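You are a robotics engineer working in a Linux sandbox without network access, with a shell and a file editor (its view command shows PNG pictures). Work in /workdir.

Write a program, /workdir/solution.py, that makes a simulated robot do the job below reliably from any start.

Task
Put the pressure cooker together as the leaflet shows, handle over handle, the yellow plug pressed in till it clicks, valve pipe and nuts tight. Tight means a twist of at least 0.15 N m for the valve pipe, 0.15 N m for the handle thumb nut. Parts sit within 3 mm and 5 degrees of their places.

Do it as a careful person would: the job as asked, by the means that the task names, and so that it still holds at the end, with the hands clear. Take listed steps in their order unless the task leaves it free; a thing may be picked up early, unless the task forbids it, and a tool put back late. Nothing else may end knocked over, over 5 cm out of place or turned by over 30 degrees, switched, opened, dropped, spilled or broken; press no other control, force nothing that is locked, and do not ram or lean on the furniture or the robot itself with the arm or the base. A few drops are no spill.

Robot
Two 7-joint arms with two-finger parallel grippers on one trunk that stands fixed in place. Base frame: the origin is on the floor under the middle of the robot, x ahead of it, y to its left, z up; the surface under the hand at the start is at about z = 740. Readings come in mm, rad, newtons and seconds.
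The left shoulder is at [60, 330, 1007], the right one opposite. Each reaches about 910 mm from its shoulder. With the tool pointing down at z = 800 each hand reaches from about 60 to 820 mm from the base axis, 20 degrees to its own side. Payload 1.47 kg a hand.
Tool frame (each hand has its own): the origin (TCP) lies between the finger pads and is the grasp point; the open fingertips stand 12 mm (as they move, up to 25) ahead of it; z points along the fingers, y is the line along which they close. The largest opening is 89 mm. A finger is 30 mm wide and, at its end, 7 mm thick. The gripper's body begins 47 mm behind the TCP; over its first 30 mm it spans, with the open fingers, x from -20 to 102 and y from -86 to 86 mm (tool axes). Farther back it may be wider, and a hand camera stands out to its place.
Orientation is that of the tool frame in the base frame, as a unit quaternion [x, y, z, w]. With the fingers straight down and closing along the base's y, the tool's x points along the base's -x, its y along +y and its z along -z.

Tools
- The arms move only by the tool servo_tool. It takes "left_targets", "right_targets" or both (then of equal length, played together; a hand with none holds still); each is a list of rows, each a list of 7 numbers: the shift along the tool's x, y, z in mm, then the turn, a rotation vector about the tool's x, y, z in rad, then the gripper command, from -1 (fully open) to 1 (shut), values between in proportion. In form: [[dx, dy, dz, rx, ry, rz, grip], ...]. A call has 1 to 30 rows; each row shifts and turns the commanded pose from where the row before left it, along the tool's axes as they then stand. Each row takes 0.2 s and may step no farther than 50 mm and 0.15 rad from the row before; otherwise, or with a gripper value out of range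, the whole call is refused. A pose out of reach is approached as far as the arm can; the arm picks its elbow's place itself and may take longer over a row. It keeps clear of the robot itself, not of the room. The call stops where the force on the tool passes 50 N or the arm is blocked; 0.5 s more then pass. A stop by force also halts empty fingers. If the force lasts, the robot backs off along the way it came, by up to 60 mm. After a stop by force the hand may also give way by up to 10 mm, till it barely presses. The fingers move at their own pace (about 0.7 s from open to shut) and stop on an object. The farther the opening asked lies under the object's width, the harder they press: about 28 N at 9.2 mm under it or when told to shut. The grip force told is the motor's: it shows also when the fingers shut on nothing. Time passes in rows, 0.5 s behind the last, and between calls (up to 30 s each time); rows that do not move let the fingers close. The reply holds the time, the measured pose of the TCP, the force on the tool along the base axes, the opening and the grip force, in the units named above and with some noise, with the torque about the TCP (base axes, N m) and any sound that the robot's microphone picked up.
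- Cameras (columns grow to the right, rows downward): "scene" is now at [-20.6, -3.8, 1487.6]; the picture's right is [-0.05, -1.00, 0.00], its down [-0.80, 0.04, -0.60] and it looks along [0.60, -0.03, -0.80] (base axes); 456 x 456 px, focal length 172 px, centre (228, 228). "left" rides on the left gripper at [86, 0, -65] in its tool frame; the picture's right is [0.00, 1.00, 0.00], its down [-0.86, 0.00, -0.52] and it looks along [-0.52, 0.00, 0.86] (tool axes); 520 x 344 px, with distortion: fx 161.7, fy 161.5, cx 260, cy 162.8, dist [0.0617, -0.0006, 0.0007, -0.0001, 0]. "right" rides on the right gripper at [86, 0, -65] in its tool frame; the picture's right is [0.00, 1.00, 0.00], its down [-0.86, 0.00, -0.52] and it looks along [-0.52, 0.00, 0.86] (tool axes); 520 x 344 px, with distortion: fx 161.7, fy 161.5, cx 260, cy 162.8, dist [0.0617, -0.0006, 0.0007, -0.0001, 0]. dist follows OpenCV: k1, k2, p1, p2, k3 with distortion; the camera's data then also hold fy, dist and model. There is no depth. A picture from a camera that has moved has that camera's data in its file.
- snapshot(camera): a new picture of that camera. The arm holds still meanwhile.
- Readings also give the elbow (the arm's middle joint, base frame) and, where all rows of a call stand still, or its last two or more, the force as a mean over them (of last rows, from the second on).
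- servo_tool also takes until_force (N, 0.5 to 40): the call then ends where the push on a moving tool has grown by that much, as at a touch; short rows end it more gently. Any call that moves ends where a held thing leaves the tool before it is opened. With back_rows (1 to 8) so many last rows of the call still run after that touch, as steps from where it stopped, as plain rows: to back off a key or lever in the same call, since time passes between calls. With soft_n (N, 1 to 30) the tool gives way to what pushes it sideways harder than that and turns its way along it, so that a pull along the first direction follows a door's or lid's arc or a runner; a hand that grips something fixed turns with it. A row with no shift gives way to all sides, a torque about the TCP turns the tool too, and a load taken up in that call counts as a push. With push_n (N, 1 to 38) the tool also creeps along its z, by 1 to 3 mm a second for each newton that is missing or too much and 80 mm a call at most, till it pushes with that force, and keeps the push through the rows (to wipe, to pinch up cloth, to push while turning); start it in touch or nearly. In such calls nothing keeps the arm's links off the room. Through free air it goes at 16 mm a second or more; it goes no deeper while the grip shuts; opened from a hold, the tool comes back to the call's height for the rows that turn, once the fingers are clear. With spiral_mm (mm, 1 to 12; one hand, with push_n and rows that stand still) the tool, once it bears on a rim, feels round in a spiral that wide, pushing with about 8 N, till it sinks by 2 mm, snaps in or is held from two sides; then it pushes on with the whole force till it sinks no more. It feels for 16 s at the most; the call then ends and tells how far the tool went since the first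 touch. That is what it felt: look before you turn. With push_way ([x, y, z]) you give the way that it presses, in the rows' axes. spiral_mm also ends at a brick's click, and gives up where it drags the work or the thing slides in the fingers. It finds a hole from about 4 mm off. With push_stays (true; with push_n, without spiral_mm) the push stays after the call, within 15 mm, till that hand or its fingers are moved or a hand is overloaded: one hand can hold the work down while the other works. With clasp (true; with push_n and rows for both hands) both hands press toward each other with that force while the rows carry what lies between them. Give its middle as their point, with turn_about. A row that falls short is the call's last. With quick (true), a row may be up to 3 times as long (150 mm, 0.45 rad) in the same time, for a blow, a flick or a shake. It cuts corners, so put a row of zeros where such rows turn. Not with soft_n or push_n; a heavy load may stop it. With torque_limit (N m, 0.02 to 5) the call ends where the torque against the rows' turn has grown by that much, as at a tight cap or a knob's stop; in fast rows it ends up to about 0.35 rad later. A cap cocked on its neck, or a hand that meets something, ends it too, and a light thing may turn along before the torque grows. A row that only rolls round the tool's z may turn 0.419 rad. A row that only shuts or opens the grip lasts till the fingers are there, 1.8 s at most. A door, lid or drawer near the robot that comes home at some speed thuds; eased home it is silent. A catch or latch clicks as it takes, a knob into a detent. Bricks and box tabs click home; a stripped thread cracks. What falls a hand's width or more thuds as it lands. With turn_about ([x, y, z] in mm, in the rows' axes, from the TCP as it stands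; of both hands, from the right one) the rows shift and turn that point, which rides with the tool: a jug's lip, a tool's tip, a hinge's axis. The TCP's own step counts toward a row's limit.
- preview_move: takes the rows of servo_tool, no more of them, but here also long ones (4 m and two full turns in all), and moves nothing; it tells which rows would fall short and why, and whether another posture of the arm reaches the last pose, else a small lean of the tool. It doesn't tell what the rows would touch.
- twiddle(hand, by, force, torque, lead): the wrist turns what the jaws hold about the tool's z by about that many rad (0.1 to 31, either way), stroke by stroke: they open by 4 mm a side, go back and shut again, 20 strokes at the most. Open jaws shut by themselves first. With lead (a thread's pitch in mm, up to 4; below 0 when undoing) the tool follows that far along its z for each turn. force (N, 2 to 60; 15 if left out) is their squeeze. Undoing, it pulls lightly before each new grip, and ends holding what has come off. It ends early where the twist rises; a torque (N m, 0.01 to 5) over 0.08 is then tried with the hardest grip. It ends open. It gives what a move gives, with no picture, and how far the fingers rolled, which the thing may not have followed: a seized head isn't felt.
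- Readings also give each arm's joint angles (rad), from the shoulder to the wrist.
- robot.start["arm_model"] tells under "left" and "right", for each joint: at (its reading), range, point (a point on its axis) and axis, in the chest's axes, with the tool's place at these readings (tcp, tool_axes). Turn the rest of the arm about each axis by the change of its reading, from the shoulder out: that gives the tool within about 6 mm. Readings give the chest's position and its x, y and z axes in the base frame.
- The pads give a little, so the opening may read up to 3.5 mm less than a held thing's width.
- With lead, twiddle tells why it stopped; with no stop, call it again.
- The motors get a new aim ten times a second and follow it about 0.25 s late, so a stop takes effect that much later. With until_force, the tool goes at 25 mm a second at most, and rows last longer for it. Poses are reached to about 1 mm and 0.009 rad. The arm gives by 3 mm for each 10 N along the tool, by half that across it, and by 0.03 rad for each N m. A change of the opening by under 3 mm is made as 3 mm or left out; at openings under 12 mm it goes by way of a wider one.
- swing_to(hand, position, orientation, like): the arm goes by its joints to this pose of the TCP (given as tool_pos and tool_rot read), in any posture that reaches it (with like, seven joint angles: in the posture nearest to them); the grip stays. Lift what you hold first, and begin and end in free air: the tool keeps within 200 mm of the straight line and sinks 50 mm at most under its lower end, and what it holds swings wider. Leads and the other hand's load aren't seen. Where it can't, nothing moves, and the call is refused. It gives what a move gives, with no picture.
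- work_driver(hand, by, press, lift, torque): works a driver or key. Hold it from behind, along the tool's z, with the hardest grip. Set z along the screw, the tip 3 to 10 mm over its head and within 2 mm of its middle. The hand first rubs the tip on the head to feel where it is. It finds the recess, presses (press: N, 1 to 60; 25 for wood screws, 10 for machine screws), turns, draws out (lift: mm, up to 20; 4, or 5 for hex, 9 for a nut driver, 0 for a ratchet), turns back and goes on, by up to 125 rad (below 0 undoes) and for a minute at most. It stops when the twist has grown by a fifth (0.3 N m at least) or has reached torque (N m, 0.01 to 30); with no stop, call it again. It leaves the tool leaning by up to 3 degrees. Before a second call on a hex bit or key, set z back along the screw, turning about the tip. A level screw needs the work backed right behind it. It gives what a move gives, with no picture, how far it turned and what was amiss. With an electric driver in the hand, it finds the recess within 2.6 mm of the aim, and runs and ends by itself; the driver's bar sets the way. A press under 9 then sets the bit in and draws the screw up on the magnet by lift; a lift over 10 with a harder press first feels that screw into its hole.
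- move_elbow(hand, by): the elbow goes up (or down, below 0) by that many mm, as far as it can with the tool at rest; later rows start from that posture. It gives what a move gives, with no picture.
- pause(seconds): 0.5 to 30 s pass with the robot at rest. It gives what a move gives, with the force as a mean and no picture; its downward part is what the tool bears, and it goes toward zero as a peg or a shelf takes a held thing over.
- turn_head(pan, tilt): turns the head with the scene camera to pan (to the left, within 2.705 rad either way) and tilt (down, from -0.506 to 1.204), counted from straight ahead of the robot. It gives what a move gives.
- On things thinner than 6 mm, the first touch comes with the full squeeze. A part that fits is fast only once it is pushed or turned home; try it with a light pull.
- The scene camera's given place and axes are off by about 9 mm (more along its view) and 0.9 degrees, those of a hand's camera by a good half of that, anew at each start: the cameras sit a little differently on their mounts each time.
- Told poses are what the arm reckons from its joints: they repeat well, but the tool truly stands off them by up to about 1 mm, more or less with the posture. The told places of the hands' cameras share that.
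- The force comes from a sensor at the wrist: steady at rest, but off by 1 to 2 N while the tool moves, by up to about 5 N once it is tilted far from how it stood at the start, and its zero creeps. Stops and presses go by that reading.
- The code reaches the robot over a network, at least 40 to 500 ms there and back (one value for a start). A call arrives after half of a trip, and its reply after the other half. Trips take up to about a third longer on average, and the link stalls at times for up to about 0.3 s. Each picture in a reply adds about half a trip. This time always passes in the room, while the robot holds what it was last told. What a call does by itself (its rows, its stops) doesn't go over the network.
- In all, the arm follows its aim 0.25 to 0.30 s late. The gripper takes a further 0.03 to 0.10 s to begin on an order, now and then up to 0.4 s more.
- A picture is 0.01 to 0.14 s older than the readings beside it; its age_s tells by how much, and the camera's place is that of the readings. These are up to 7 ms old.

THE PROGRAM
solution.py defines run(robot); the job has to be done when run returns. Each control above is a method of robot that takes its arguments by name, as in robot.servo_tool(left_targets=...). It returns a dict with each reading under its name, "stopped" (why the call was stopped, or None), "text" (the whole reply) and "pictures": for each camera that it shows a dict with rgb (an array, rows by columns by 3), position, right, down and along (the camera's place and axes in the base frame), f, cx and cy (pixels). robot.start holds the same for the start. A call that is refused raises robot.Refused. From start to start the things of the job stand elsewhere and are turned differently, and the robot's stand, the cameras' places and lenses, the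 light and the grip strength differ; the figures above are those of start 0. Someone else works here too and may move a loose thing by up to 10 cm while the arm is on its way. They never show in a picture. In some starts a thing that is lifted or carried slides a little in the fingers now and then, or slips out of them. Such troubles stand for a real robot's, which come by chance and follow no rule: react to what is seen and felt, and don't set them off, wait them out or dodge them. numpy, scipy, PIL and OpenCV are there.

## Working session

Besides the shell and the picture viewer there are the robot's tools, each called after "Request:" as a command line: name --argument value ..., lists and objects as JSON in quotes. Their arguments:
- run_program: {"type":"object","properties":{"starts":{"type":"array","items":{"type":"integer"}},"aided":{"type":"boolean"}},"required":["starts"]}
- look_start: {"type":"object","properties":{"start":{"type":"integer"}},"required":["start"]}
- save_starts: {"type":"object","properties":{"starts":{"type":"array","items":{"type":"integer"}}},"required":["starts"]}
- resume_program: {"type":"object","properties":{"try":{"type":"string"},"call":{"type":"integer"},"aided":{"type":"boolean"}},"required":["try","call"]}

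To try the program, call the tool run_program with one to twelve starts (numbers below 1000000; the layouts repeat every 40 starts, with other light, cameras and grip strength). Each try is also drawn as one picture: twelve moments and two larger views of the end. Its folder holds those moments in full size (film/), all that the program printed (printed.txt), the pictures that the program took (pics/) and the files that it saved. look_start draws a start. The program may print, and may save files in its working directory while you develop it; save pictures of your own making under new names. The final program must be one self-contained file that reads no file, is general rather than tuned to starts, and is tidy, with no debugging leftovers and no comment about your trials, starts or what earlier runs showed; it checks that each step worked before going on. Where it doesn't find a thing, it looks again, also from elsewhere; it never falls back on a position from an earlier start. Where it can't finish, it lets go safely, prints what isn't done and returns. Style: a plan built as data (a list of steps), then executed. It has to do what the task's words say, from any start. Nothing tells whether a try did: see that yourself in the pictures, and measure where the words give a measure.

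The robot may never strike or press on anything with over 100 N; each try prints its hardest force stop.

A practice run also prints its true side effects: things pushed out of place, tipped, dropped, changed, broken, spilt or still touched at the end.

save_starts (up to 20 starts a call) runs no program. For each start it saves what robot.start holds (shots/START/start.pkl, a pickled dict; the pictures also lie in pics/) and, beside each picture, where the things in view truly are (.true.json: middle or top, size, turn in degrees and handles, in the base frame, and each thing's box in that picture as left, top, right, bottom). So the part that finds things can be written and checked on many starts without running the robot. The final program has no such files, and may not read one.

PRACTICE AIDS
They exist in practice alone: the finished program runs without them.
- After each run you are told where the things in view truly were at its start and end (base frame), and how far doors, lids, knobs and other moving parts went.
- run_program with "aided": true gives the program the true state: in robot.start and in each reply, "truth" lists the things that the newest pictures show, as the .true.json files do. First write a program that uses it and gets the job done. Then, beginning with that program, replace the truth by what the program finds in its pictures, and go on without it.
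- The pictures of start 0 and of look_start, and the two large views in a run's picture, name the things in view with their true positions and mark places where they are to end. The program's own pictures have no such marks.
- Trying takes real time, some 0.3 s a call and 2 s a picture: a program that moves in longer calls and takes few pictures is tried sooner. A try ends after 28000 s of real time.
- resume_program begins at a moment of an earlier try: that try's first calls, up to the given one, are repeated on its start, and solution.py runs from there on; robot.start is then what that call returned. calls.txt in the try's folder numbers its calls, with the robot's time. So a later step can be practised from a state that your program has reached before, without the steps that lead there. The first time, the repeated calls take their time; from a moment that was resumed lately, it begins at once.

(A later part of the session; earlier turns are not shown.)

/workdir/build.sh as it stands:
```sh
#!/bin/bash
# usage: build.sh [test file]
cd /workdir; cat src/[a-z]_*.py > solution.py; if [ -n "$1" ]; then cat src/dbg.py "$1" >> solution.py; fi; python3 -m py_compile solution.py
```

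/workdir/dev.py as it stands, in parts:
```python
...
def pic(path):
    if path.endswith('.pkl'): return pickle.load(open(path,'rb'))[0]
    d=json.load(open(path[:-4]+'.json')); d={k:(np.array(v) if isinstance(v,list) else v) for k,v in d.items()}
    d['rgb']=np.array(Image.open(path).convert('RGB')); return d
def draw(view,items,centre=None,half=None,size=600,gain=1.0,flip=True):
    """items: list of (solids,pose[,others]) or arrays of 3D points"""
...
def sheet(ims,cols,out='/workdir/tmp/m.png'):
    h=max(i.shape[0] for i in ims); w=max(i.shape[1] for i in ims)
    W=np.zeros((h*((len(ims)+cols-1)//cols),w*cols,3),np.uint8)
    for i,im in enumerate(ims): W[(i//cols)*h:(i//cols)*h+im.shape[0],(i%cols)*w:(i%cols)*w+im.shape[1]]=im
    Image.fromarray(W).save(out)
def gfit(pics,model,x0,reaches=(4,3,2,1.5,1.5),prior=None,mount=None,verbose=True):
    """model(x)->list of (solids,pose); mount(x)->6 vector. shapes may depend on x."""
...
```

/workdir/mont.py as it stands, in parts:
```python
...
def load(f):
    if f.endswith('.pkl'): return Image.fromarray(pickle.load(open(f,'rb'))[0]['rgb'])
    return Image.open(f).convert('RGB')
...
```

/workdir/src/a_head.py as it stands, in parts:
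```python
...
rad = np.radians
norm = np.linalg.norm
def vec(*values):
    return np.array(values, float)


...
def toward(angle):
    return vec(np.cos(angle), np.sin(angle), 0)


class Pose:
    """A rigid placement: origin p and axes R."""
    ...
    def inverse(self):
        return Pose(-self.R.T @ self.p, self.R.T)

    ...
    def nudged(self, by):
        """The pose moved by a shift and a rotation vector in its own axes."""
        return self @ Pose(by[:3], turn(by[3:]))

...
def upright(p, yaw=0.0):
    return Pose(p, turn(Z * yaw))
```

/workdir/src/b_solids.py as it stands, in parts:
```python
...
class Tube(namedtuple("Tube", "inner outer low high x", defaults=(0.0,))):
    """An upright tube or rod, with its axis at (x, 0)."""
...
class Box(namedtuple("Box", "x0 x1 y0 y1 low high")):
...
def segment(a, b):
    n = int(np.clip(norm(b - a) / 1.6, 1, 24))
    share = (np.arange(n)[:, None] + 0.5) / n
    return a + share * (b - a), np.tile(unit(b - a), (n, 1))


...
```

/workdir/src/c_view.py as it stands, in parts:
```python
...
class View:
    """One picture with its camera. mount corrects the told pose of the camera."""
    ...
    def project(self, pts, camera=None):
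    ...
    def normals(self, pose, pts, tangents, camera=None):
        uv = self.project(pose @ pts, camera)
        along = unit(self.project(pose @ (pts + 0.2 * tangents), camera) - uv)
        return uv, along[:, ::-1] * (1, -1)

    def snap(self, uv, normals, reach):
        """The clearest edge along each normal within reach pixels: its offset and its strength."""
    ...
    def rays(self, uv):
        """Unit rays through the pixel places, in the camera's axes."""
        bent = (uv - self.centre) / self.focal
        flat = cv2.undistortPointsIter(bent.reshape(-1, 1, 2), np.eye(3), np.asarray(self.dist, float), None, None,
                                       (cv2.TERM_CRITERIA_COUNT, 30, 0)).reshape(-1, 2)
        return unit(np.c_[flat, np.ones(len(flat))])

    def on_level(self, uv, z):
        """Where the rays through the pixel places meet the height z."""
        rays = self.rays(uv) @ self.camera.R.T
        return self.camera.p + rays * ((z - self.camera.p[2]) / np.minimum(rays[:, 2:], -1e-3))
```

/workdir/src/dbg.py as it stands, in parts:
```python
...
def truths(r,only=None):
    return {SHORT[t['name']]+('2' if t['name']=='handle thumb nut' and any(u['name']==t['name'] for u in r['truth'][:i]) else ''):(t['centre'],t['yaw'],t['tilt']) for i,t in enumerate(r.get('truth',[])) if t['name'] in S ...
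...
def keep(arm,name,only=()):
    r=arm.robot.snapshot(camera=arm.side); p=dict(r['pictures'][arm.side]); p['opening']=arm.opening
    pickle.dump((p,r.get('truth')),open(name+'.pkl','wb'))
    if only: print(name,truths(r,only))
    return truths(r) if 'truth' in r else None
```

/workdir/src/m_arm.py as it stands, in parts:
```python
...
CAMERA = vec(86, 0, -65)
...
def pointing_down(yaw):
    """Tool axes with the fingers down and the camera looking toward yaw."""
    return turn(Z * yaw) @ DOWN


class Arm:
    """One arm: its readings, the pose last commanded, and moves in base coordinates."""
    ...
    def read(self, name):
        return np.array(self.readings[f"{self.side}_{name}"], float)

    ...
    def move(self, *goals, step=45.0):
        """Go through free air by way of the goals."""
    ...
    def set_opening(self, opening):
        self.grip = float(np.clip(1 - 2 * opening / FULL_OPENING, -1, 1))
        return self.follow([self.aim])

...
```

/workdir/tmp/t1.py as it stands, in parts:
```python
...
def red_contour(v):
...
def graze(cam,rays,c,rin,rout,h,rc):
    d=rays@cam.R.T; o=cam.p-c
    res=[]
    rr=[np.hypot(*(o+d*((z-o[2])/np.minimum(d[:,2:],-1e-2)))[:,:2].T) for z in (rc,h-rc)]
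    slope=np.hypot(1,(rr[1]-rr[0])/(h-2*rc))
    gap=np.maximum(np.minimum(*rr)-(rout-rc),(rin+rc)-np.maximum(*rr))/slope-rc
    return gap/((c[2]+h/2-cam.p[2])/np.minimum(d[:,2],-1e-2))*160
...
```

View /workdir/tmp/m.png

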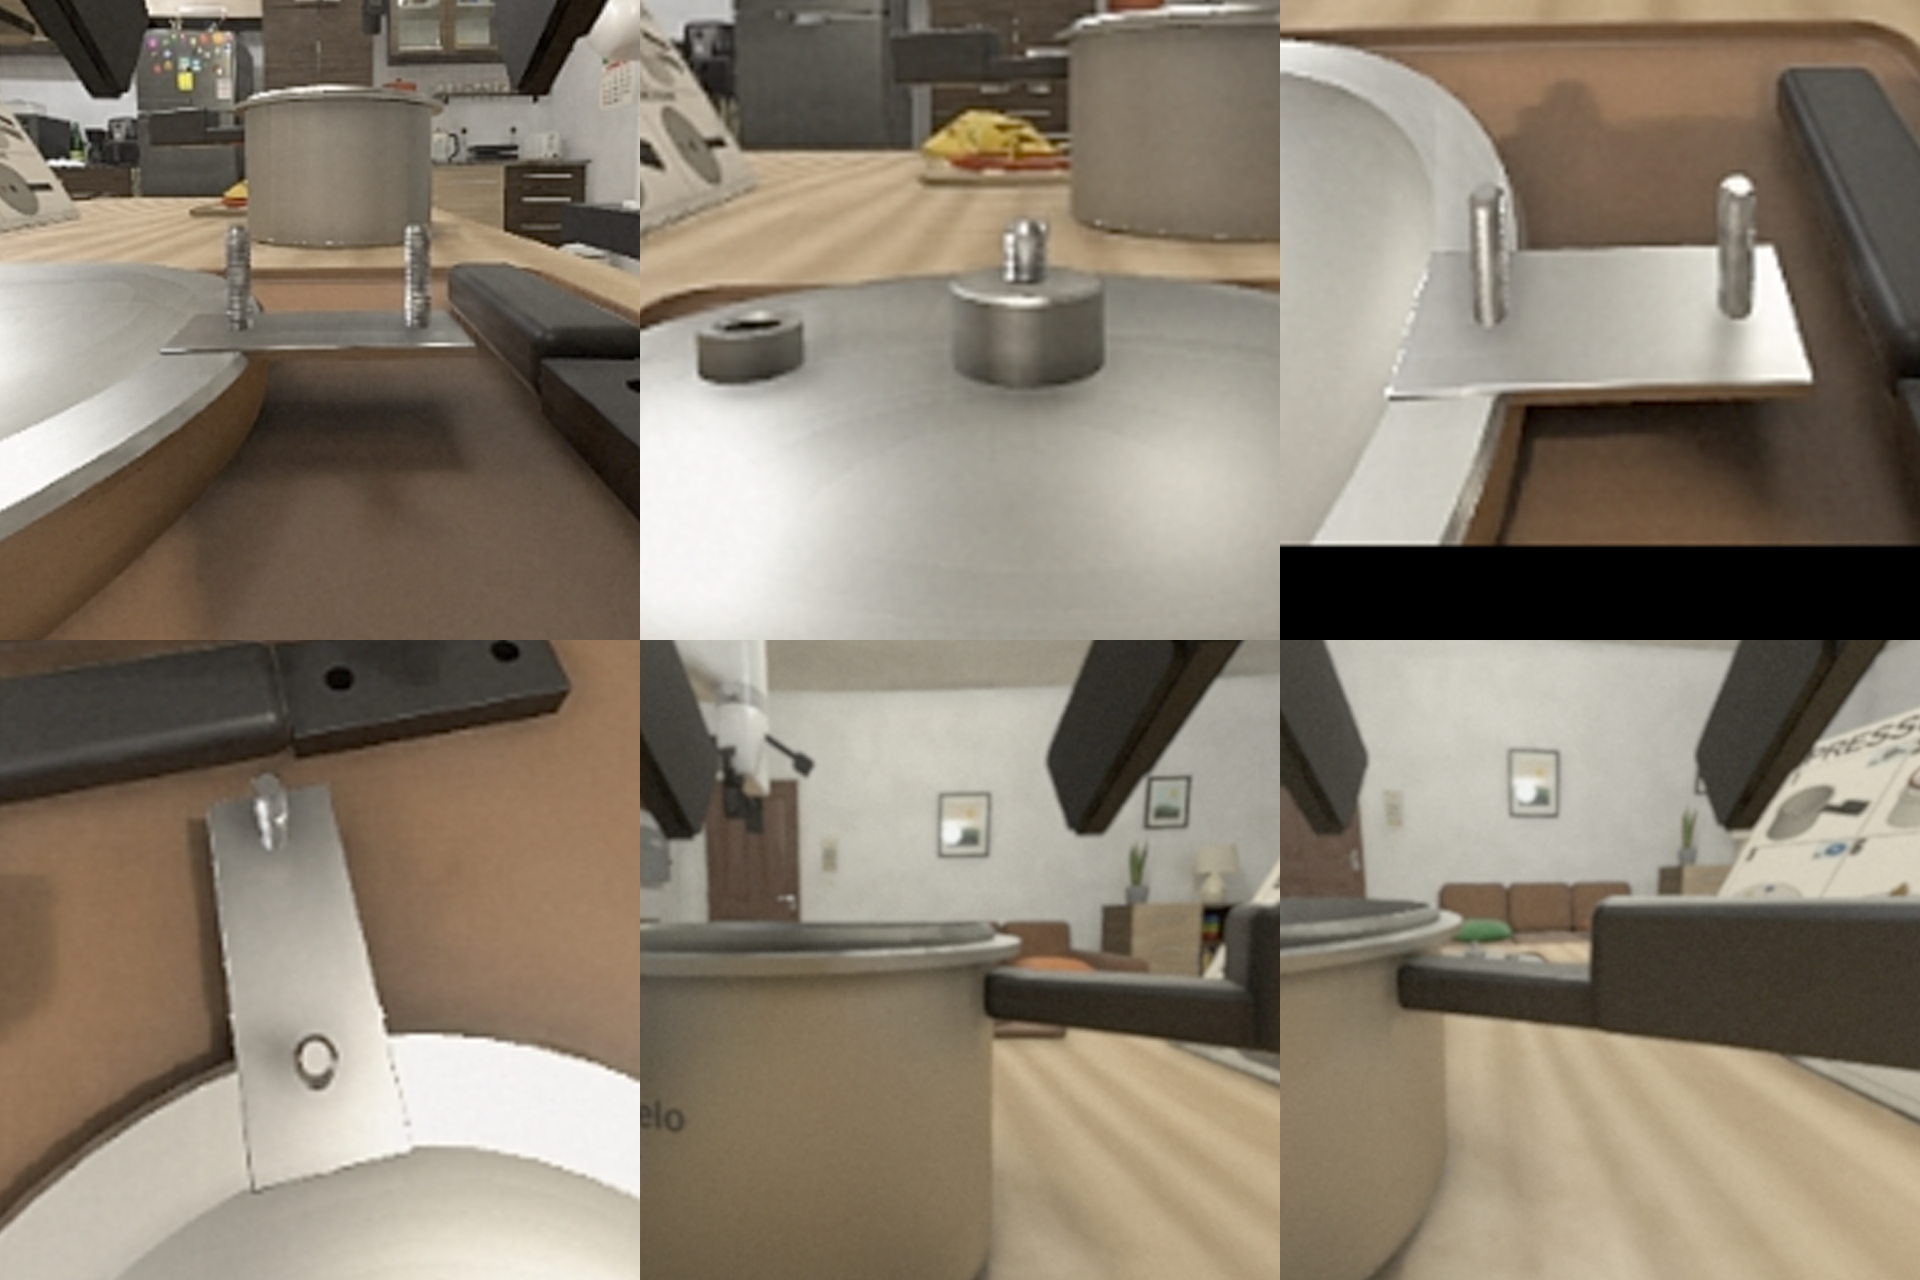

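```bash
cd /workdir; cat > tmp/t5.py <<'E'
exec(open('/workdir/dev.py').read())
P=[pic(f'runs/009_start0/l{i}.pkl') for i in range(12)]+[pic(f'runs/006_start0/b{i}.pkl') for i in range(5)]
# holes by dark blobs
from scipy import ndimage as ni
def blobs(p):
    v=View(p); g=v.rgb.mean(2); bh=cv2.morphologyEx(g,cv2.MORPH_CLOSE,cv2.getStructuringElement(2,(21,21)))
    m=(g<0.5*bh)&(bh<130)
    l,n=ni.label(m); out=[]
    for i in range(1,n+1):
        ys,xs=np.nonzero(l==i)
        if 15<len(ys)<300 and max(np.ptp(ys),np.ptp(xs))<22 and len(ys)>.55*(np.ptp(ys)+1)*(np.ptp(xs)+1):
            uv=np.array([[xs.mean(),ys.mean()]]); w=v.on_level(uv,756)[0]
            for k,h in enumerate(((508,356),(509,312))):
                if norm(w[:2]-h)<16: out.append((k,uv[0]))
    return out
obs=[(View(p),b) for p in P for b in blobs(p)]
def res(x): return np.concatenate([v.project(x[6+3*k:9+3*k],v.told.nudged(x[:6]))-uv for v,(k,uv) in obs]+[x[:3]*.01,x[3:6]*5])
r=least_squares(res,[0,0,0,0,0,0,508,356,756,509,312,756],loss='cauchy',x_scale=[1,1,1,.01,.01,.01]+[1]*6); print(len(obs),r.x,np.degrees(r.x[3:6]),np.median(np.abs(r.fun)))
m0=r.x[:6]
def lid(q):
    return [Tube(0,q[0],0,q[1]),Tube(0,q[2],q[1],q[3]),Tube(0,q[4],q[3]+6,q[5]),Tube(0,q[6],q[5],q[7]),Tube(q[8],q[9],q[3]+4,q[10],q[11]),
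      Box(q[12],q[13],-q[14],q[14],q[3],q[15]),Tube(0,q[16],q[15],q[17],q[18]),Tube(0,q[16],q[15],q[17],q[19])]
q0=[99.5,15,96,17,14,38,4,47,5,9,31,-50,80,146.5,12,20,3,43,92,136]
model=lambda x:[(lid(x[9:]),upright((x[6],x[7],744),x[8]))]
x0=np.r_[m0,683.5,296.4,rad(-179),q0]
x=gfit(P,model,x0,reaches=(6,5,4,3,2,1.5,1.5),prior=[.3]*3+[.002]*3+[3,3,.02]+[2]*20,mount=lambda x:x[:6])
print(x[:9],np.degrees(x[8])); print(x[9:]); np.save('tmp/ml.npy',x[:6])
ims=[]
for i,c,h in ((9,(575,294,765),90),(10,(705,296,775),50),(3,(705,296,775),50)):
    ims.append(draw(View(P[i],x[:6]),model(x),centre=c,half=h,size=600,gain=1.3))
sheet(ims,3)
E
python3 tmp/t5.py
```

```text
23 [ -4.51  -3.4   -7.79   0.01   0.     0.01 507.7  356.43 756.35 508.38 314.51 756.25] [0.36 0.   0.45] 0.11152214008086503
n 11077 med 0.26
[ -4.42  -3.69  -7.56   0.01  -0.     0.01 683.78 295.87  -3.12] -178.87334860656978
[ 97.52  16.35  97.51  16.37  13.97  35.58   3.88  45.48   6.17   6.12  29.31 -50.07  80.31 145.77  12.96  16.83   1.91  41.11  93.98 136.07]
```

View /workdir/tmp/m.png

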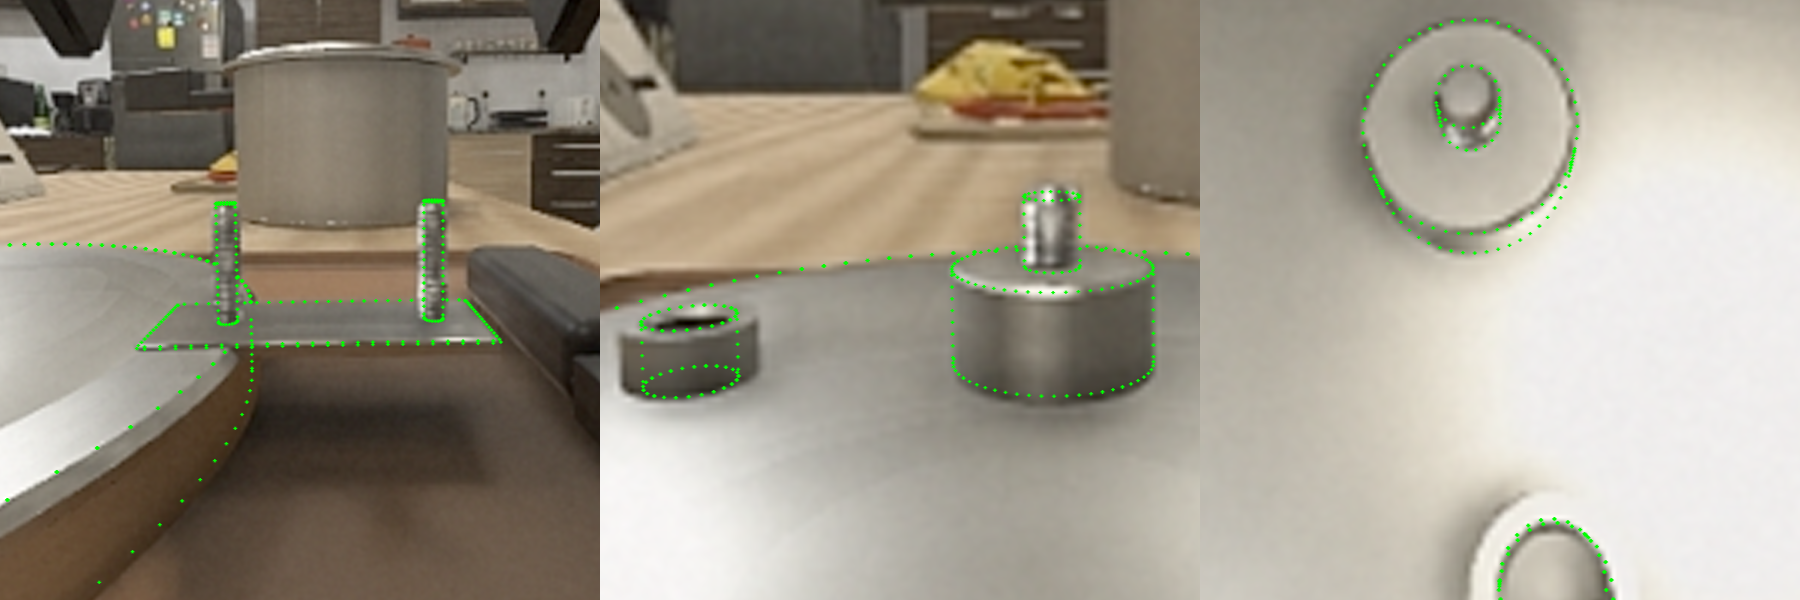

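```bash
cd /workdir; cat > tmp/t6.py <<'E'
exec(open('/workdir/dev.py').read())
ml=np.load('tmp/ml.npy'); mr=np.load('tmp/mr.npy')
L=[pic(f'runs/009_start0/l{i}.pkl') for i in range(12)]+[pic(f'runs/006_start0/b{i}.pkl') for i in range(5)]
A=[pic(f'runs/006_start0/a{i}.pkl') for i in range(12)]; C=[pic(f'runs/008_start0/c{i}.pkl') for i in range(10)]
Pp=[pic(f'runs/009_start0/p{i}.pkl') for i in range(7)]
ims=[]
def go(name,shape,q0,pos,pics,m,show,half=None,yaw=None,pr=1.5,reaches=(4,3,2,1.5,1.5)):
    model=lambda x:[(shape(x[3:]),upright((x[0],x[1],pos[2]),x[2]))]
    x=gfit(pics,model,np.r_[pos[:2],rad(yaw or 0),q0],reaches=reaches,prior=[3,3,.02]+[pr]*len(q0),mount=lambda x:m)
    print(name,x[:2],np.degrees(x[2]).round(2),x[3:])
    for p in show: ims.append(draw(View(p,m),model(x),half=half,size=400,gain=1.5))
go('handle',lambda q:[Box(q[0],q[1],-q[2],q[2],0,q[3]),Box(q[1],q[4],-q[5],q[5],q[6],q[7]),Tube(q[8],q[8]+.01,q[3]-.01,q[3],94),Tube(q[8],q[8]+.01,q[3]-.01,q[3],136)],[82,148,14,12,235,14,0,18,3.4],(506.2,450.4,744),[L[i] for i in (1,2,4,5,7,11,14,15)],ml,[L[15]],yaw=-89.1)
go('pot',lambda q:[Tube(q[0],q[1],0,q[2]),Tube(q[1],q[3],q[4],q[5]),Box(q[1],q[6],-q[7],q[7],q[8],q[9]),Box(q[6],q[10],-q[11],q[11],q[8],q[12])],[80,83,124,94.5,116,119,148,10,100,112,235.5,12,130],(565,-36,740),Pp+A[8:11],mr,[Pp[4],Pp[6],Pp[1]],yaw=-27,reaches=(6,4,3,2,1.5,1.5))
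go('washer',lambda q:[Tube(q[0],q[1],q[2],q[3])],[4.5,11,8,11],(688,-331,744),A[1:3]+A[5:6]+C[::2],mr,[A[2]])
go('pipe',lambda q:[Tube(0,q[0],0,q[1]),Tube(0,q[2],q[1],q[3])],[11,14,3.5,30],(682,-400,744),A[1:3]+A[5:6]+C[::2],mr,[A[2],A[5]])
go('weight',lambda q:[Tube(0,q[0],0,q[1]),Tube(0,q[2],q[1],q[3]),Tube(0,q[4],q[3],q[5])],[14,15,14,23,11.5,26],(623,-365,744),A[1:2]+A[3:6]+C[::2],mr,[A[5]])
go('plug',lambda q:[Tube(0,q[0],0,q[1]),Tube(0,q[2],q[1],q[3])],[4.5,8,8,19.5],(513,-363,744),[A[i] for i in (3,4,6)],mr,[A[6]])
go('nut',lambda q:[Tube(0,q[0],0,q[1]),Tube(q[4],q[2],q[1],q[3])],[7,5,11,16,3],(518,-442,744),[A[i] for i in (3,4,6)],mr,[A[6]])
sheet(ims,5)
E
python3 tmp/t6.py
```

```text
n 2875 med 0.22
handle [506.23 450.37] -89.06 [ 82.32 149.96  13.77  12.33 233.42  12.47  -0.44  16.29   3.59]
n 9929 med 0.53
pot [564.46 -36.62] -26.96 [ 80.    80.05 123.14  94.24 117.   117.   150.43  12.32 104.53 111.23 232.24  13.88 128.55]
n 962 med 0.52
washer [ 688.12 -329.94] -0.0 [ 4.08 10.91 10.54 10.54]
n 1003 med 0.51
pipe [ 682.43 -400.54] -0.0 [10.76 13.3   3.22 27.69]
n 1684 med 0.53
weight [ 622.43 -364.71] 0.0 [13.34 16.28 13.85 22.32 12.35 24.94]
n 209 med 0.37
plug [ 511.76 -363.71] 0.0 [ 4.63  8.98  7.68 20.26]
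n 310 med 0.32
nut [ 517.48 -442.24] 0.0 [ 6.69  5.72 10.7  16.44  2.97]
```

View /workdir/tmp/m.png

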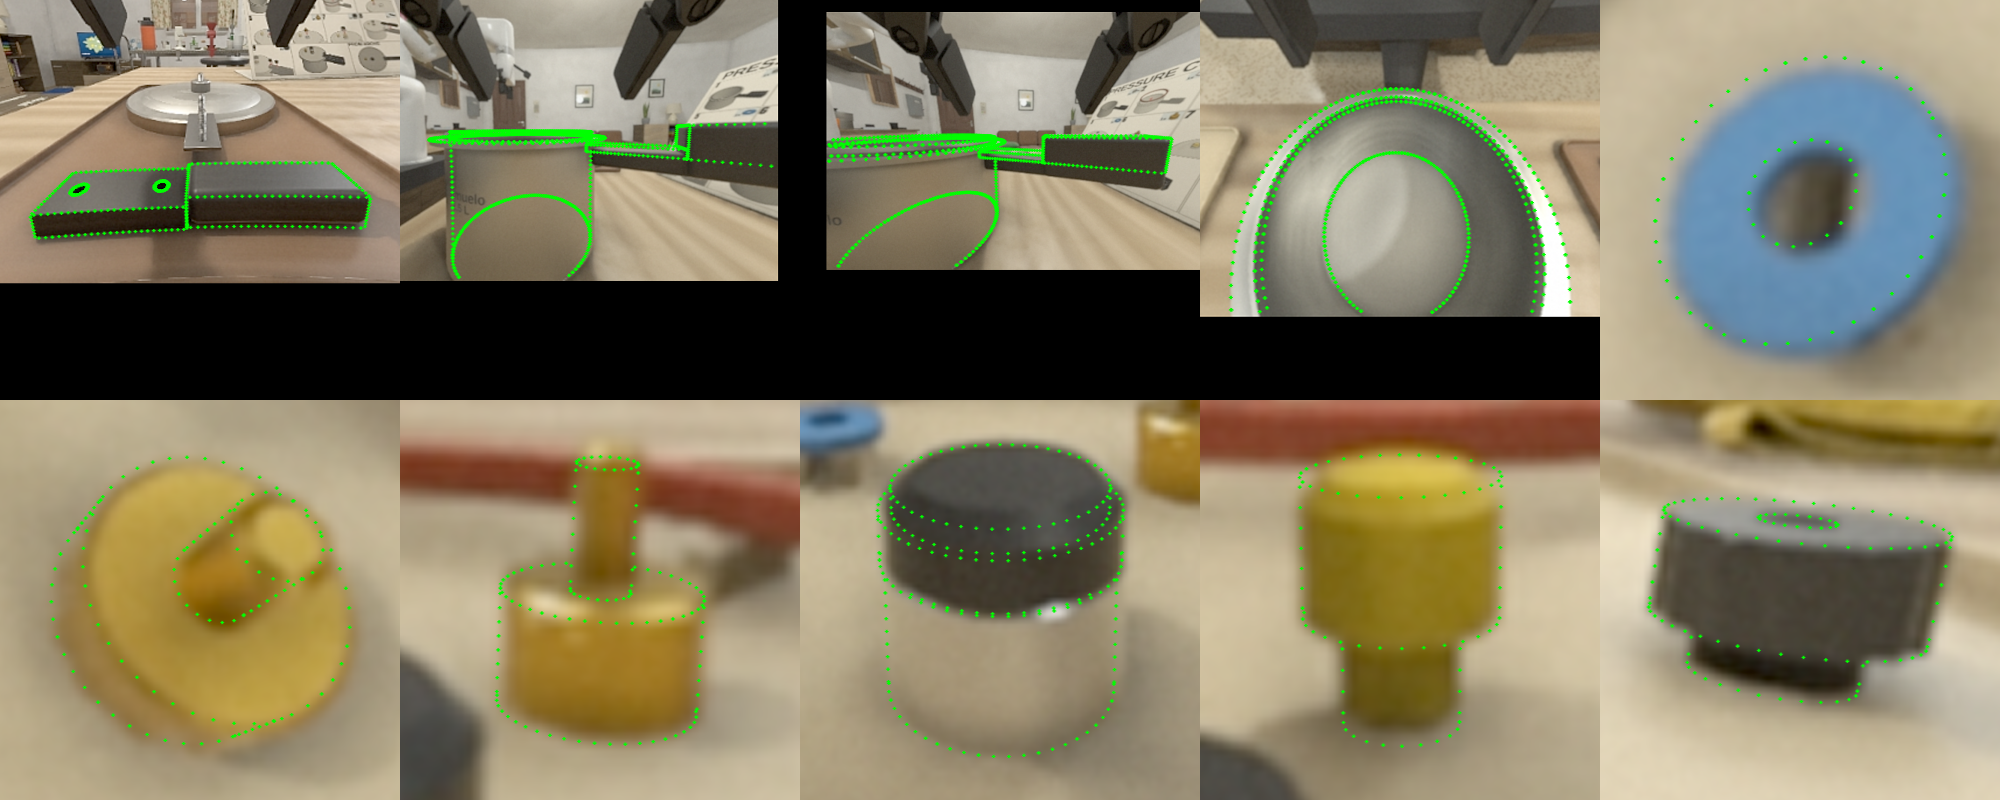

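```bash
cd /workdir; cat > tmp/t7.py <<'E'
exec(open('/workdir/dev.py').read())
ml=np.load('tmp/ml.npy'); mr=np.load('tmp/mr.npy')
d=pickle.load(open('shots/0/start.pkl','rb'))
for s in range(0,3):
  d=pickle.load(open(f'shots/{s}/start.pkl','rb'))
  for h in ('left','right'):
    T=Pose(d[h+'_tool_pos'],Rotation.from_quat(d[h+'_tool_rot']).as_matrix()); M=T.inverse()@View(d['pictures'][h]).told
    print(M.p,np.degrees(np.arctan2(-M.R[0,2],M.R[2,2])).round(2),d['pictures'][h]['f'],d['pictures'][h]['cy'],d['pictures'][h]['dist'][:2])
a=rad(31.13); NOM=Pose((86,0,-65),np.array([[0,1,0],[-np.cos(a),0,-np.sin(a)],[-np.sin(a),0,np.cos(a)]]).T)
ims=[]
for p,m in ((pic('runs/006_start0/b1.pkl'),ml),(pic('runs/006_start0/a1.pkl'),mr)):
    v=View(p,m); T=v.told@NOM.inverse()
    ims.append(draw(v,[([Box(-15,15,44.4,51.4,-30,12.3)],T)],centre=T@vec(0,50,-15),half=65,size=900,gain=2))
sheet(ims,2)
E
python3 tmp/t7.py
```

```text
[ 86.     0.73 -65.7 ] 31.15 161.7 162.8 [ 0.06 -0.  ]
[ 86.8   -0.79 -65.8 ] 31.07 161.7 162.8 [ 0.06 -0.  ]
[ 86.2    0.53 -65.4 ] 31.17 161.7 162.8 [ 0.06 -0.  ]
[ 87.   -0.8 -65.6] 31.14 161.7 162.8 [ 0.06 -0.  ]
[ 86.1    0.53 -65.6 ] 31.19 161.7 162.8 [ 0.06 -0.  ]
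[ 87.07  -0.97 -65.58] 31.18 161.7 162.8 [ 0.06 -0.  ]
```

View /workdir/tmp/m.png

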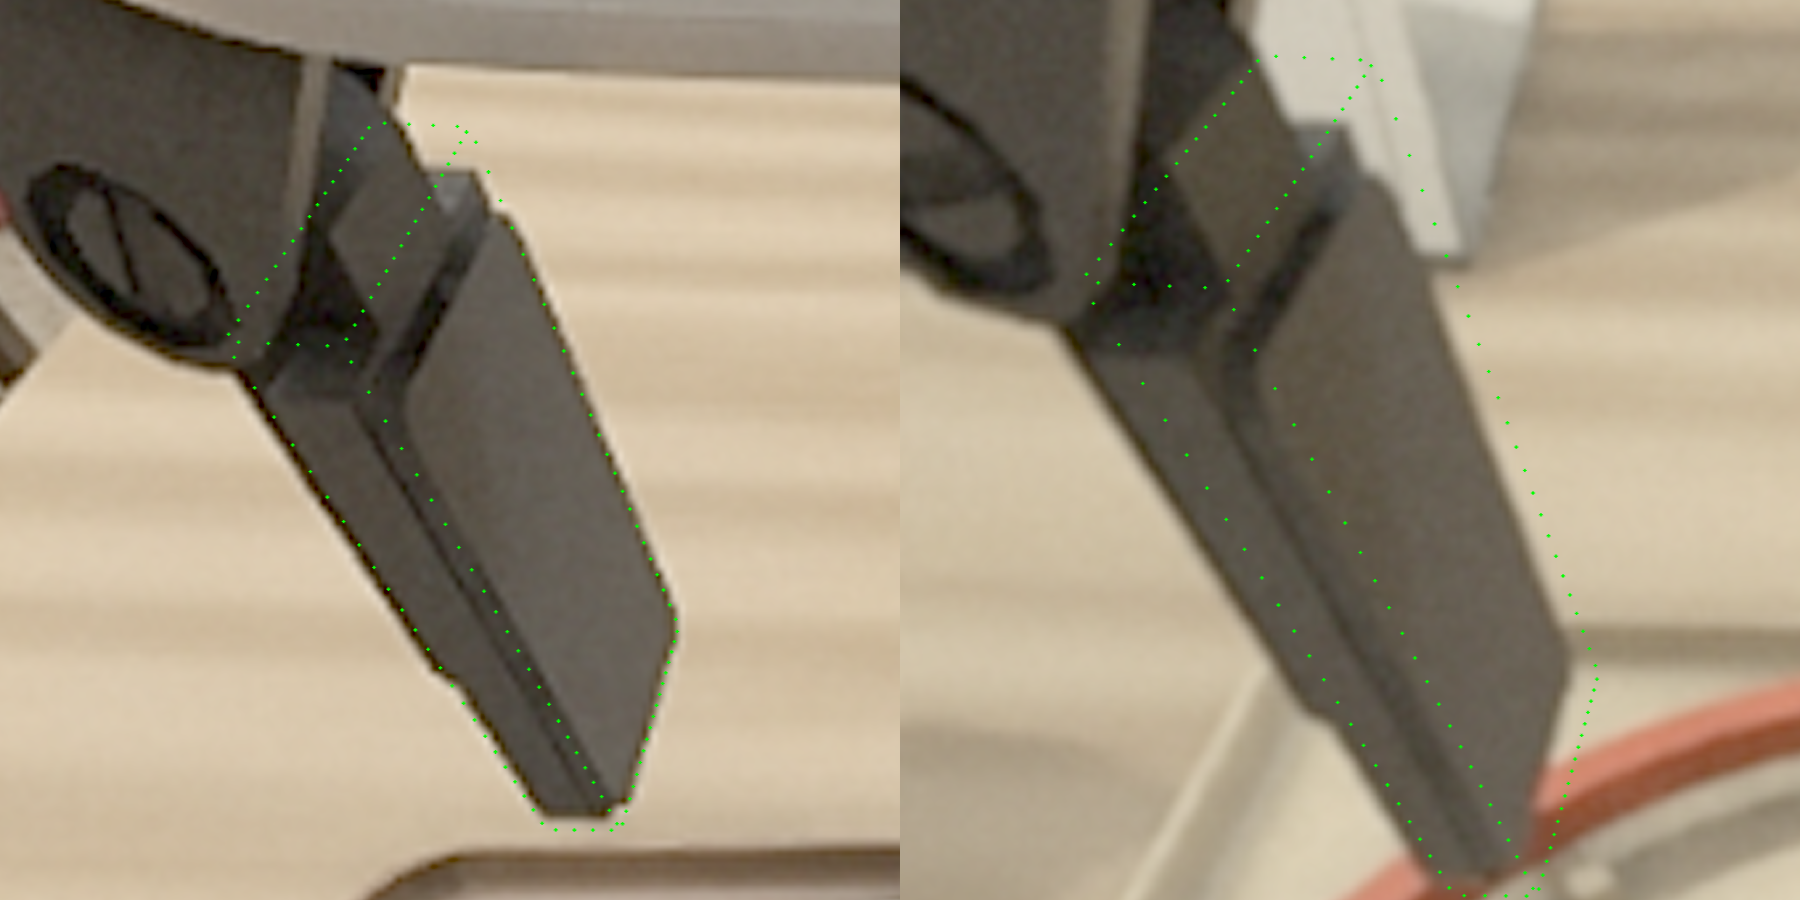

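```bash
cd /workdir; sed -i "s/p\['opening'\]=arm.opening/p['opening']=arm.opening; p['tool']=(arm.tool.p,arm.tool.R); p['joints']=arm.read('joint angles')/" src/dbg.py
cat > tmp/x1.py <<'E'
def run(robot):
    rd=dict(robot.start); L=Arm(robot,rd,'left'); R=Arm(robot,rd,'right')
    T=truths(robot.start)
    ring=vec(*T['gasket'][0]); h=vec(*T['handle'][0])-43*toward(rad(T['handle'][1]))
    pickle.dump(T,open('T.pkl','wb'))
    for A,c,z,tag in ((R,ring-vec(40,0,0),835,'r'),(L,h,820,'l')):
        c=vec(c[0],c[1],z); i=0
        A.move(Pose((c[0],c[1],1000),pointing_down(rad(180))))
        for yaw,d in ((180,(0,0,0)),(110,(0,0,0)),(60,(0,0,0)),(250,(0,0,0)),(300,(0,0,0)),(180,(-90,0,0)),(180,(-80,70,10)),(180,(-80,-70,10)),(180,(-60,0,90))):
            A.move(Pose(c+d,pointing_down(rad(yaw)))); keep(A,f'{tag}{i}'); i+=1
        A.move(Pose((c[0],c[1],1000),pointing_down(rad(180))))
        A.move(Pose((480,0 if tag=='r' else 100,1000),pointing_down(rad(180))))
        A.move(Pose((450,-450 if tag=='r' else 450,1000),pointing_down(rad(180))))
    R.move(Pose((600,-530,850),pointing_down(rad(180)))); 
    for w in (89,45,22,8):
        R.set_opening(w); keep(R,f'f{w}')
E
./build.sh tmp/x1.py
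```

```text
(no output)
```

Request:
run_program --starts '[3,9,22]' --aided true

```text
start 3: the program ran to its end; ended at 90 s after 53 calls; force stops 0; side effects: none; picture: runs/010_start3/film.png
truly, at the start (base frame, mm): small pressure cooker pot middle [678.0, -44.0, 805.0], turned -160.0 degrees; lid gasket middle [665.0, -335.0, 756.0], turned -90.0 degrees; small pressure cooker lid middle [658.0, 340.0, 767.0], turned 166.0 degrees; valve washer middle [690.0, -300.0, 753.0], turned -90.0 degrees; valve weight middle [625.0, -335.0, 757.0], turned -90.0 degrees; lid handle middle [511.0, 377.0, 753.0], turned -104.0 degrees; safety plug middle [515.0, -335.0, 754.0], turned -90.0 degrees; valve pipe middle [685.0, -370.0, 759.0], turned -90.0 degrees; handle thumb nut middle [484.0, -273.0, 752.0], turned -23.0 degrees; handle thumb nut middle [525.0, -405.0, 752.0], turned -32.0 degrees; beige tray middle [615.0, -335.0, 746.0], turned -90.0 degrees
truly, at the end (base frame, mm): small pressure cooker pot middle [678.0, -44.0, 805.0], turned -160.0 degrees; lid gasket middle [665.0, -335.0, 756.0], turned -90.0 degrees; small pressure cooker lid middle [658.0, 340.0, 767.0], turned 166.0 degrees; valve washer middle [690.0, -300.0, 753.0], turned -90.0 degrees; valve weight middle [625.0, -335.0, 757.0], turned -90.0 degrees; lid handle middle [511.0, 377.0, 753.0], turned -104.0 degrees; safety plug middle [515.0, -335.0, 754.0], turned -90.0 degrees; valve pipe middle [685.0, -370.0, 759.0], turned -90.0 degrees; handle thumb nut middle [484.0, -273.0, 752.0], turned -23.0 degrees; handle thumb nut middle [525.0, -405.0, 752.0], turned -32.0 degrees; yellow t-shirt middle [711.0, -601.0, 762.0], its own corners (two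 of the hem, then the upper outer ends) [[661.0, -624.0, 743.0], [716.0, -595.0, 742.0], [744.0, -662.0, 741.0], [668.0, -486.0, 741.0]], the middle of its top edge [757.0, -565.0, 742.0], 22% lying open; beige tray middle [615.0, -335.0, 746.0], turned -90.0 degrees; brown tray middle [632.0, 347.0, 746.0], turned -104.0 degrees

start 9: the program ran to its end; ended at 74 s after 53 calls; force stops 0; side effects: none; picture: runs/010_start9/film.png
truly, at the start (base frame, mm): small pressure cooker pot middle [656.0, -22.0, 805.0], turned 168.0 degrees; lid gasket middle [665.0, -285.0, 756.0], turned -90.0 degrees; small pressure cooker lid middle [645.0, 349.0, 767.0], turned 177.0 degrees; valve washer middle [690.0, -250.0, 753.0], turned -90.0 degrees; valve weight middle [625.0, -285.0, 757.0], turned -90.0 degrees; lid handle middle [494.0, 356.0, 753.0], turned -93.0 degrees; safety plug middle [505.0, -386.0, 752.0], turned -10.0 degrees; valve pipe middle [685.0, -320.0, 759.0], turned -90.0 degrees; handle thumb nut middle [533.0, -230.0, 752.0], turned 93.0 degrees; handle thumb nut middle [535.0, -338.0, 752.0], turned -109.0 degrees
truly, at the end (base frame, mm): small pressure cooker pot middle [656.0, -22.0, 805.0], turned 168.0 degrees; lid gasket middle [665.0, -285.0, 756.0], turned -90.0 degrees; small pressure cooker lid middle [645.0, 349.0, 767.0], turned 177.0 degrees; valve weight middle [625.0, -285.0, 757.0], turned -90.0 degrees; lid handle middle [494.0, 356.0, 753.0], turned -93.0 degrees; safety plug middle [505.0, -386.0, 752.0], turned -10.0 degrees; valve pipe middle [685.0, -320.0, 759.0], turned -90.0 degrees; handle thumb nut middle [533.0, -230.0, 752.0], turned 93.0 degrees; handle thumb nut middle [535.0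, -338.0, 752.0], turned -109.0 degrees; yellow t-shirt middle [712.0, -550.0, 762.0], its own corners (two of the hem, then the upper outer ends) [[661.0, -573.0, 743.0], [716.0, -544.0, 742.0], [744.0, -612.0, 741.0], [668.0, -435.0, 741.0]], the middle of its top edge [757.0, -515.0, 742.0], 22% lying open; beige tray middle [615.0, -285.0, 746.0], turned -90.0 degrees; brown tray middle [618.0, 350.0, 746.0], turned -93.0 degrees

start 22: the program ran to its end; ended at 76 s after 53 calls; force stops 0; side effects: none; picture: runs/010_start22/film.png
truly, at the start (base frame, mm): small pressure cooker pot middle [648.0, -4.0, 805.0], turned -22.0 degrees; lid gasket middle [665.0, -285.0, 756.0], turned -90.0 degrees; small pressure cooker lid middle [647.0, 323.0, 767.0], turned 176.0 degrees; valve washer middle [690.0, -250.0, 753.0], turned -90.0 degrees; valve weight middle [625.0, -285.0, 757.0], turned -90.0 degrees; lid handle middle [496.0, 333.0, 753.0], turned -94.0 degrees; safety plug middle [513.0, -308.0, 752.0], turned 152.0 degrees; valve pipe middle [685.0, -320.0, 759.0], turned -90.0 degrees; handle thumb nut middle [464.0, -253.0, 752.0], turned -143.0 degrees; handle thumb nut middle [537.0, -242.0, 752.0], turned -82.0 degrees; beige tray middle [615.0, -285.0, 746.0], turned -90.0 degrees
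truly, at the end (base frame, mm): small pressure cooker pot middle [648.0, -4.0, 805.0], turned -22.0 degrees; lid gasket middle [665.0, -285.0, 756.0], turned -90.0 degrees; small pressure cooker lid middle [647.0, 323.0, 767.0], turned 176.0 degrees; valve weight middle [625.0, -285.0, 757.0], turned -90.0 degrees; lid handle middle [496.0, 333.0, 753.0], turned -94.0 degrees; safety plug middle [513.0, -308.0, 752.0], turned 152.0 degrees; valve pipe middle [685.0, -320.0, 759.0], turned -90.0 degrees; handle thumb nut middle [464.0, -253.0, 752.0], turned -143.0 degrees; handle thumb nut middle [537.0, -242.0, 752.0], turned -82.0 degrees; yellow t-shirt middle [712.0, -551.0, 762.0], its own corners (two of the hem, then the upper outer ends) [[661.0, -574.0, 743.0], [716.0, -545.0, 742.0], [744.0, -612.0, 741.0], [668.0, -436.0, 741.0]], the middle of its top edge [757.0, -515.0, 742.0], 22% lying open; beige tray middle [615.0, -285.0, 746.0], turned -90.0 degrees; brown tray middle [620.0, 325.0, 746.0], turned -94.0 degrees
```

```bash
ls /workdir/runs
```

```text
002_start1
004_start5
005_start5
006_start0
007_start0
008_start0
009_start0
010_start22
010_start3
010_start9
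```

```bash
cd /workdir; cat > tmp/t8.py <<'E'
exec(open('/workdir/dev.py').read())
for h in 'rl':
  for s in (3,9):
    o=[]
    for i in range(9):
        p=pic(f'runs/010_start{s}/{h}{i}.pkl'); T=Pose(*p['tool']); M=T.inverse()@View(p).told
        o.append(M.p-CAMERA)
    print(h,s,' '.join(str(x.round(1)) for x in o))
E
python3 tmp/t8.py
```

```text
r 3 [ 1.2 -0.9 -0.8] [ 0.5 -1.  -0.7] [ 1.  -1.  -0.9] [ 0.5 -0.5  0. ] [ 0.8 -0.7 -0.7] [ 1.3 -1.1 -0.4] [ 1.  -0.9 -0.4] [ 0.9 -1.1 -0.4] [ 0.9 -0.8 -0.4]
r 9 [ 0.8 -0.7 -0.7] [ 1.  -0.8 -1. ] [ 1.  -0.7 -0.6] [ 1.1 -0.8 -0.7] [ 1.5 -0.7 -0.8] [ 0.8 -0.8 -0.9] [ 1.1 -1.1 -0.6] [ 1.1 -0.1 -0.7] [ 1.  -1.5 -1.4]
l 3 [-0.1  1.1 -1. ] [ 0.1  0.6 -0.5] [ 0.1  0.5 -0.5] [ 0.4  1.  -0.4] [ 0.2  0.7 -0.5] [ 0.4  0.6 -0.5] [ 0.3  0.7 -0.8] [ 0.1  0.9 -0.8] [ 0.   0.9 -0.5]
l 9 [-0.4  0.9 -0.1] [ 0.1  0.4 -0.3] [-0.1  0.6 -0.5] [-0.1  1.1 -0.1] [ 0.4  0.8 -0.5] [-0.2  0.4  0.1] [ 0.1  0.4 -0.3] [-0.2  0.9 -0.5] [ 0.3  0.8 -0.5]
```

```bash
cd /workdir; cat > tmp/t9.py <<'E'
exec(open('/workdir/tmp/t1.py').read().split("if __name__")[0])
from scipy import ndimage as ni
a=rad(31.15); NOM=Pose((86,0,-65),np.array([[0,1,0],[-np.cos(a),0,-np.sin(a)],[-np.sin(a),0,np.cos(a)]]).T)
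def blobs(p,H):
    v=View(p); g=v.rgb.mean(2); bh=cv2.morphologyEx(g,cv2.MORPH_CLOSE,cv2.getStructuringElement(2,(25,25)))
    m=(g<0.55*bh)&(bh<150)
    l,n=ni.label(m); out=[]
    for i in range(1,n+1):
        ys,xs=np.nonzero(l==i)
        if 12<len(ys)<400 and max(np.ptp(ys),np.ptp(xs))<26 and len(ys)>.55*(np.ptp(ys)+1)*(np.ptp(xs)+1):
            uv=np.array([[xs.mean(),ys.mean()]]); w=v.on_level(uv,756)[0]
            for k,h in enumerate(H):
                if norm(w[:2]-h[:2])<17: out.append((k,uv[0]))
    return out
M={}
for s in (3,9,22):
    T=pickle.load(open(f'runs/010_start{s}/T.pkl','rb')); c=vec(*T['gasket'][0])
    V=[View(pic(f'runs/010_start{s}/r{i}.pkl')) for i in range(9)]; RR=[]
    for v in V:
        uv=red_contour(v); P=v.on_level(uv,756); RR.append(v.rays(uv[np.abs(np.hypot(*(P-c)[:,:2].T)-88)<30]))
    def res(x): return [graze(v.told.nudged(x[:6]),r,vec(x[6],x[7],752),x[8],x[9],8,2) for v,r in zip(V,RR)]
    x=[0,0,0,0,0,0,c[0],c[1],85.6,93.5]
    for fs in (3,.3): x=least_squares(lambda x:np.concatenate(res(x)),x,loss='cauchy',f_scale=fs,x_scale=[1,1,1,.005,.005,.005,1,1,1,1]).x
    print('r',s,x[:3],np.degrees(x[3:6]),'ring',x[6:8]-c[:2],x[8:],np.array([np.median(np.abs(r)) for r in res(x)])); M['r',s]=x[:6]
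    hc=vec(*T['handle'][0]); u=toward(rad(T['handle'][1])); H=[hc-64.5*u,hc-22.5*u]
    obs=[(View(p),b) for p in [pic(f'runs/010_start{s}/l{i}.pkl') for i in range(9)] for b in blobs(p,H)]
    def res(x): return np.concatenate([v.project(vec(*x[6+2*k:8+2*k],756),v.told.nudged(x[:6]))-uv for v,(k,uv) in obs]+[x[:3]*.01,x[3:6]*5])
    r=least_squares(res,[0,0,0,0,0,0,*H[0][:2],*H[1][:2]],loss='cauchy',x_scale=[1,1,1,.01,.01,.01]+[1]*4); x=r.x
    print('l',s,x[:3],np.degrees(x[3:6]),len(obs),x[6:8]-H[0][:2],x[8:]-H[1][:2],np.median(np.abs(r.fun)).round(2)); M['l',s]=x[:6]
pickle.dump(M,open('tmp/M.pkl','wb'))
# finger pads relative to told-camera*nominal^-1
for (h,s),m in M.items():
    P=[pic(f'runs/010_start{s}/{h}{i}.pkl') for i in range(9)]; out=[]
    for p in P:
        v=View(p,m); T=v.told@NOM.inverse(); w=p['opening']/2
        segs=[e for sg in (1,-1) for e in (segment(vec(-15,sg*w,-20),vec(-15,sg*w,10)),segment(vec(-13,sg*w,11.8),vec(13,sg*w,11.8)),segment(vec(15,sg*(w+2.5),11.8),vec(15,sg*(w+5.5),11.8)))]
        pts,tg=map(np.concatenate,zip(*segs)); F=T
        for reach in (6,3,2,1.5):
            uv,n=v.normals(F,pts,tg); off,st=v.snap(uv,n,reach); goal=uv+n*off[:,None]
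            d=least_squares(lambda d:((v.project(F.nudged(np.r_[d,0,0,0])@pts)-goal)*n).sum(1),np.zeros(3),loss='cauchy',f_scale=reach/5).x; F=F.nudged(np.r_[d,0,0,0])
        out.append((T.inverse()@F).p)
    print(h,s,np.median(out,0),np.median(np.abs(out-np.median(out,0)),0))
E
python3 tmp/t9.py
```

```text
r 3 [ 2.21 -0.37  0.74] [ 0.4  -0.17 -0.37] ring [-0.15 -0.59] [85.51 93.53] [0.17 0.12 0.14 0.11 0.24 0.12 0.1  0.09 0.11]
l 3 [-10.13  -0.13   1.04] [ 0.3   0.44 -0.14] 18 [-0.32  0.45] [-0.5   0.62] 0.11
r 9 [ 2.08 -2.82  1.82] [ 0.14  0.4  -0.02] ring [-0.11  0.28] [85.7  93.66] [0.13 0.13 0.17 0.15 0.21 0.14 0.14 0.14 0.19]
l 9 [-3.18 -5.34 -5.52] [0.11 0.1  0.41] 18 [ 0.42 -0.53] [ 0.23 -0.46] 0.11
r 22 [0.49 3.72 2.3 ] [-0.02  0.01  0.21] ring [ 0.03 -0.08] [85.65 93.81] [0.07 0.08 0.13 0.1  0.12 0.12 0.18 0.09 0.12]
l 22 [-1.94 -0.7   5.15] [ 0.15  0.27 -0.27] 18 [ 0.09 -0.31] [ 0.29 -0.32] 0.11
r 3 [-0.17  0.99 -0.48] [0.03 0.06 0.02]
l 3 [-0.   -0.83 -0.46] [0.19 0.02 0.05]
r 9 [ 0.21  0.87 -0.91] [0.16 0.05 0.06]
l 9 [ 0.24 -0.97 -0.3 ] [0.34 0.04 0.05]
r 22 [-0.06  0.93 -0.85] [0.04 0.02 0.02]
l 22 [ 0.83 -0.76 -0.36] [0.06 0.02 0.05]
```

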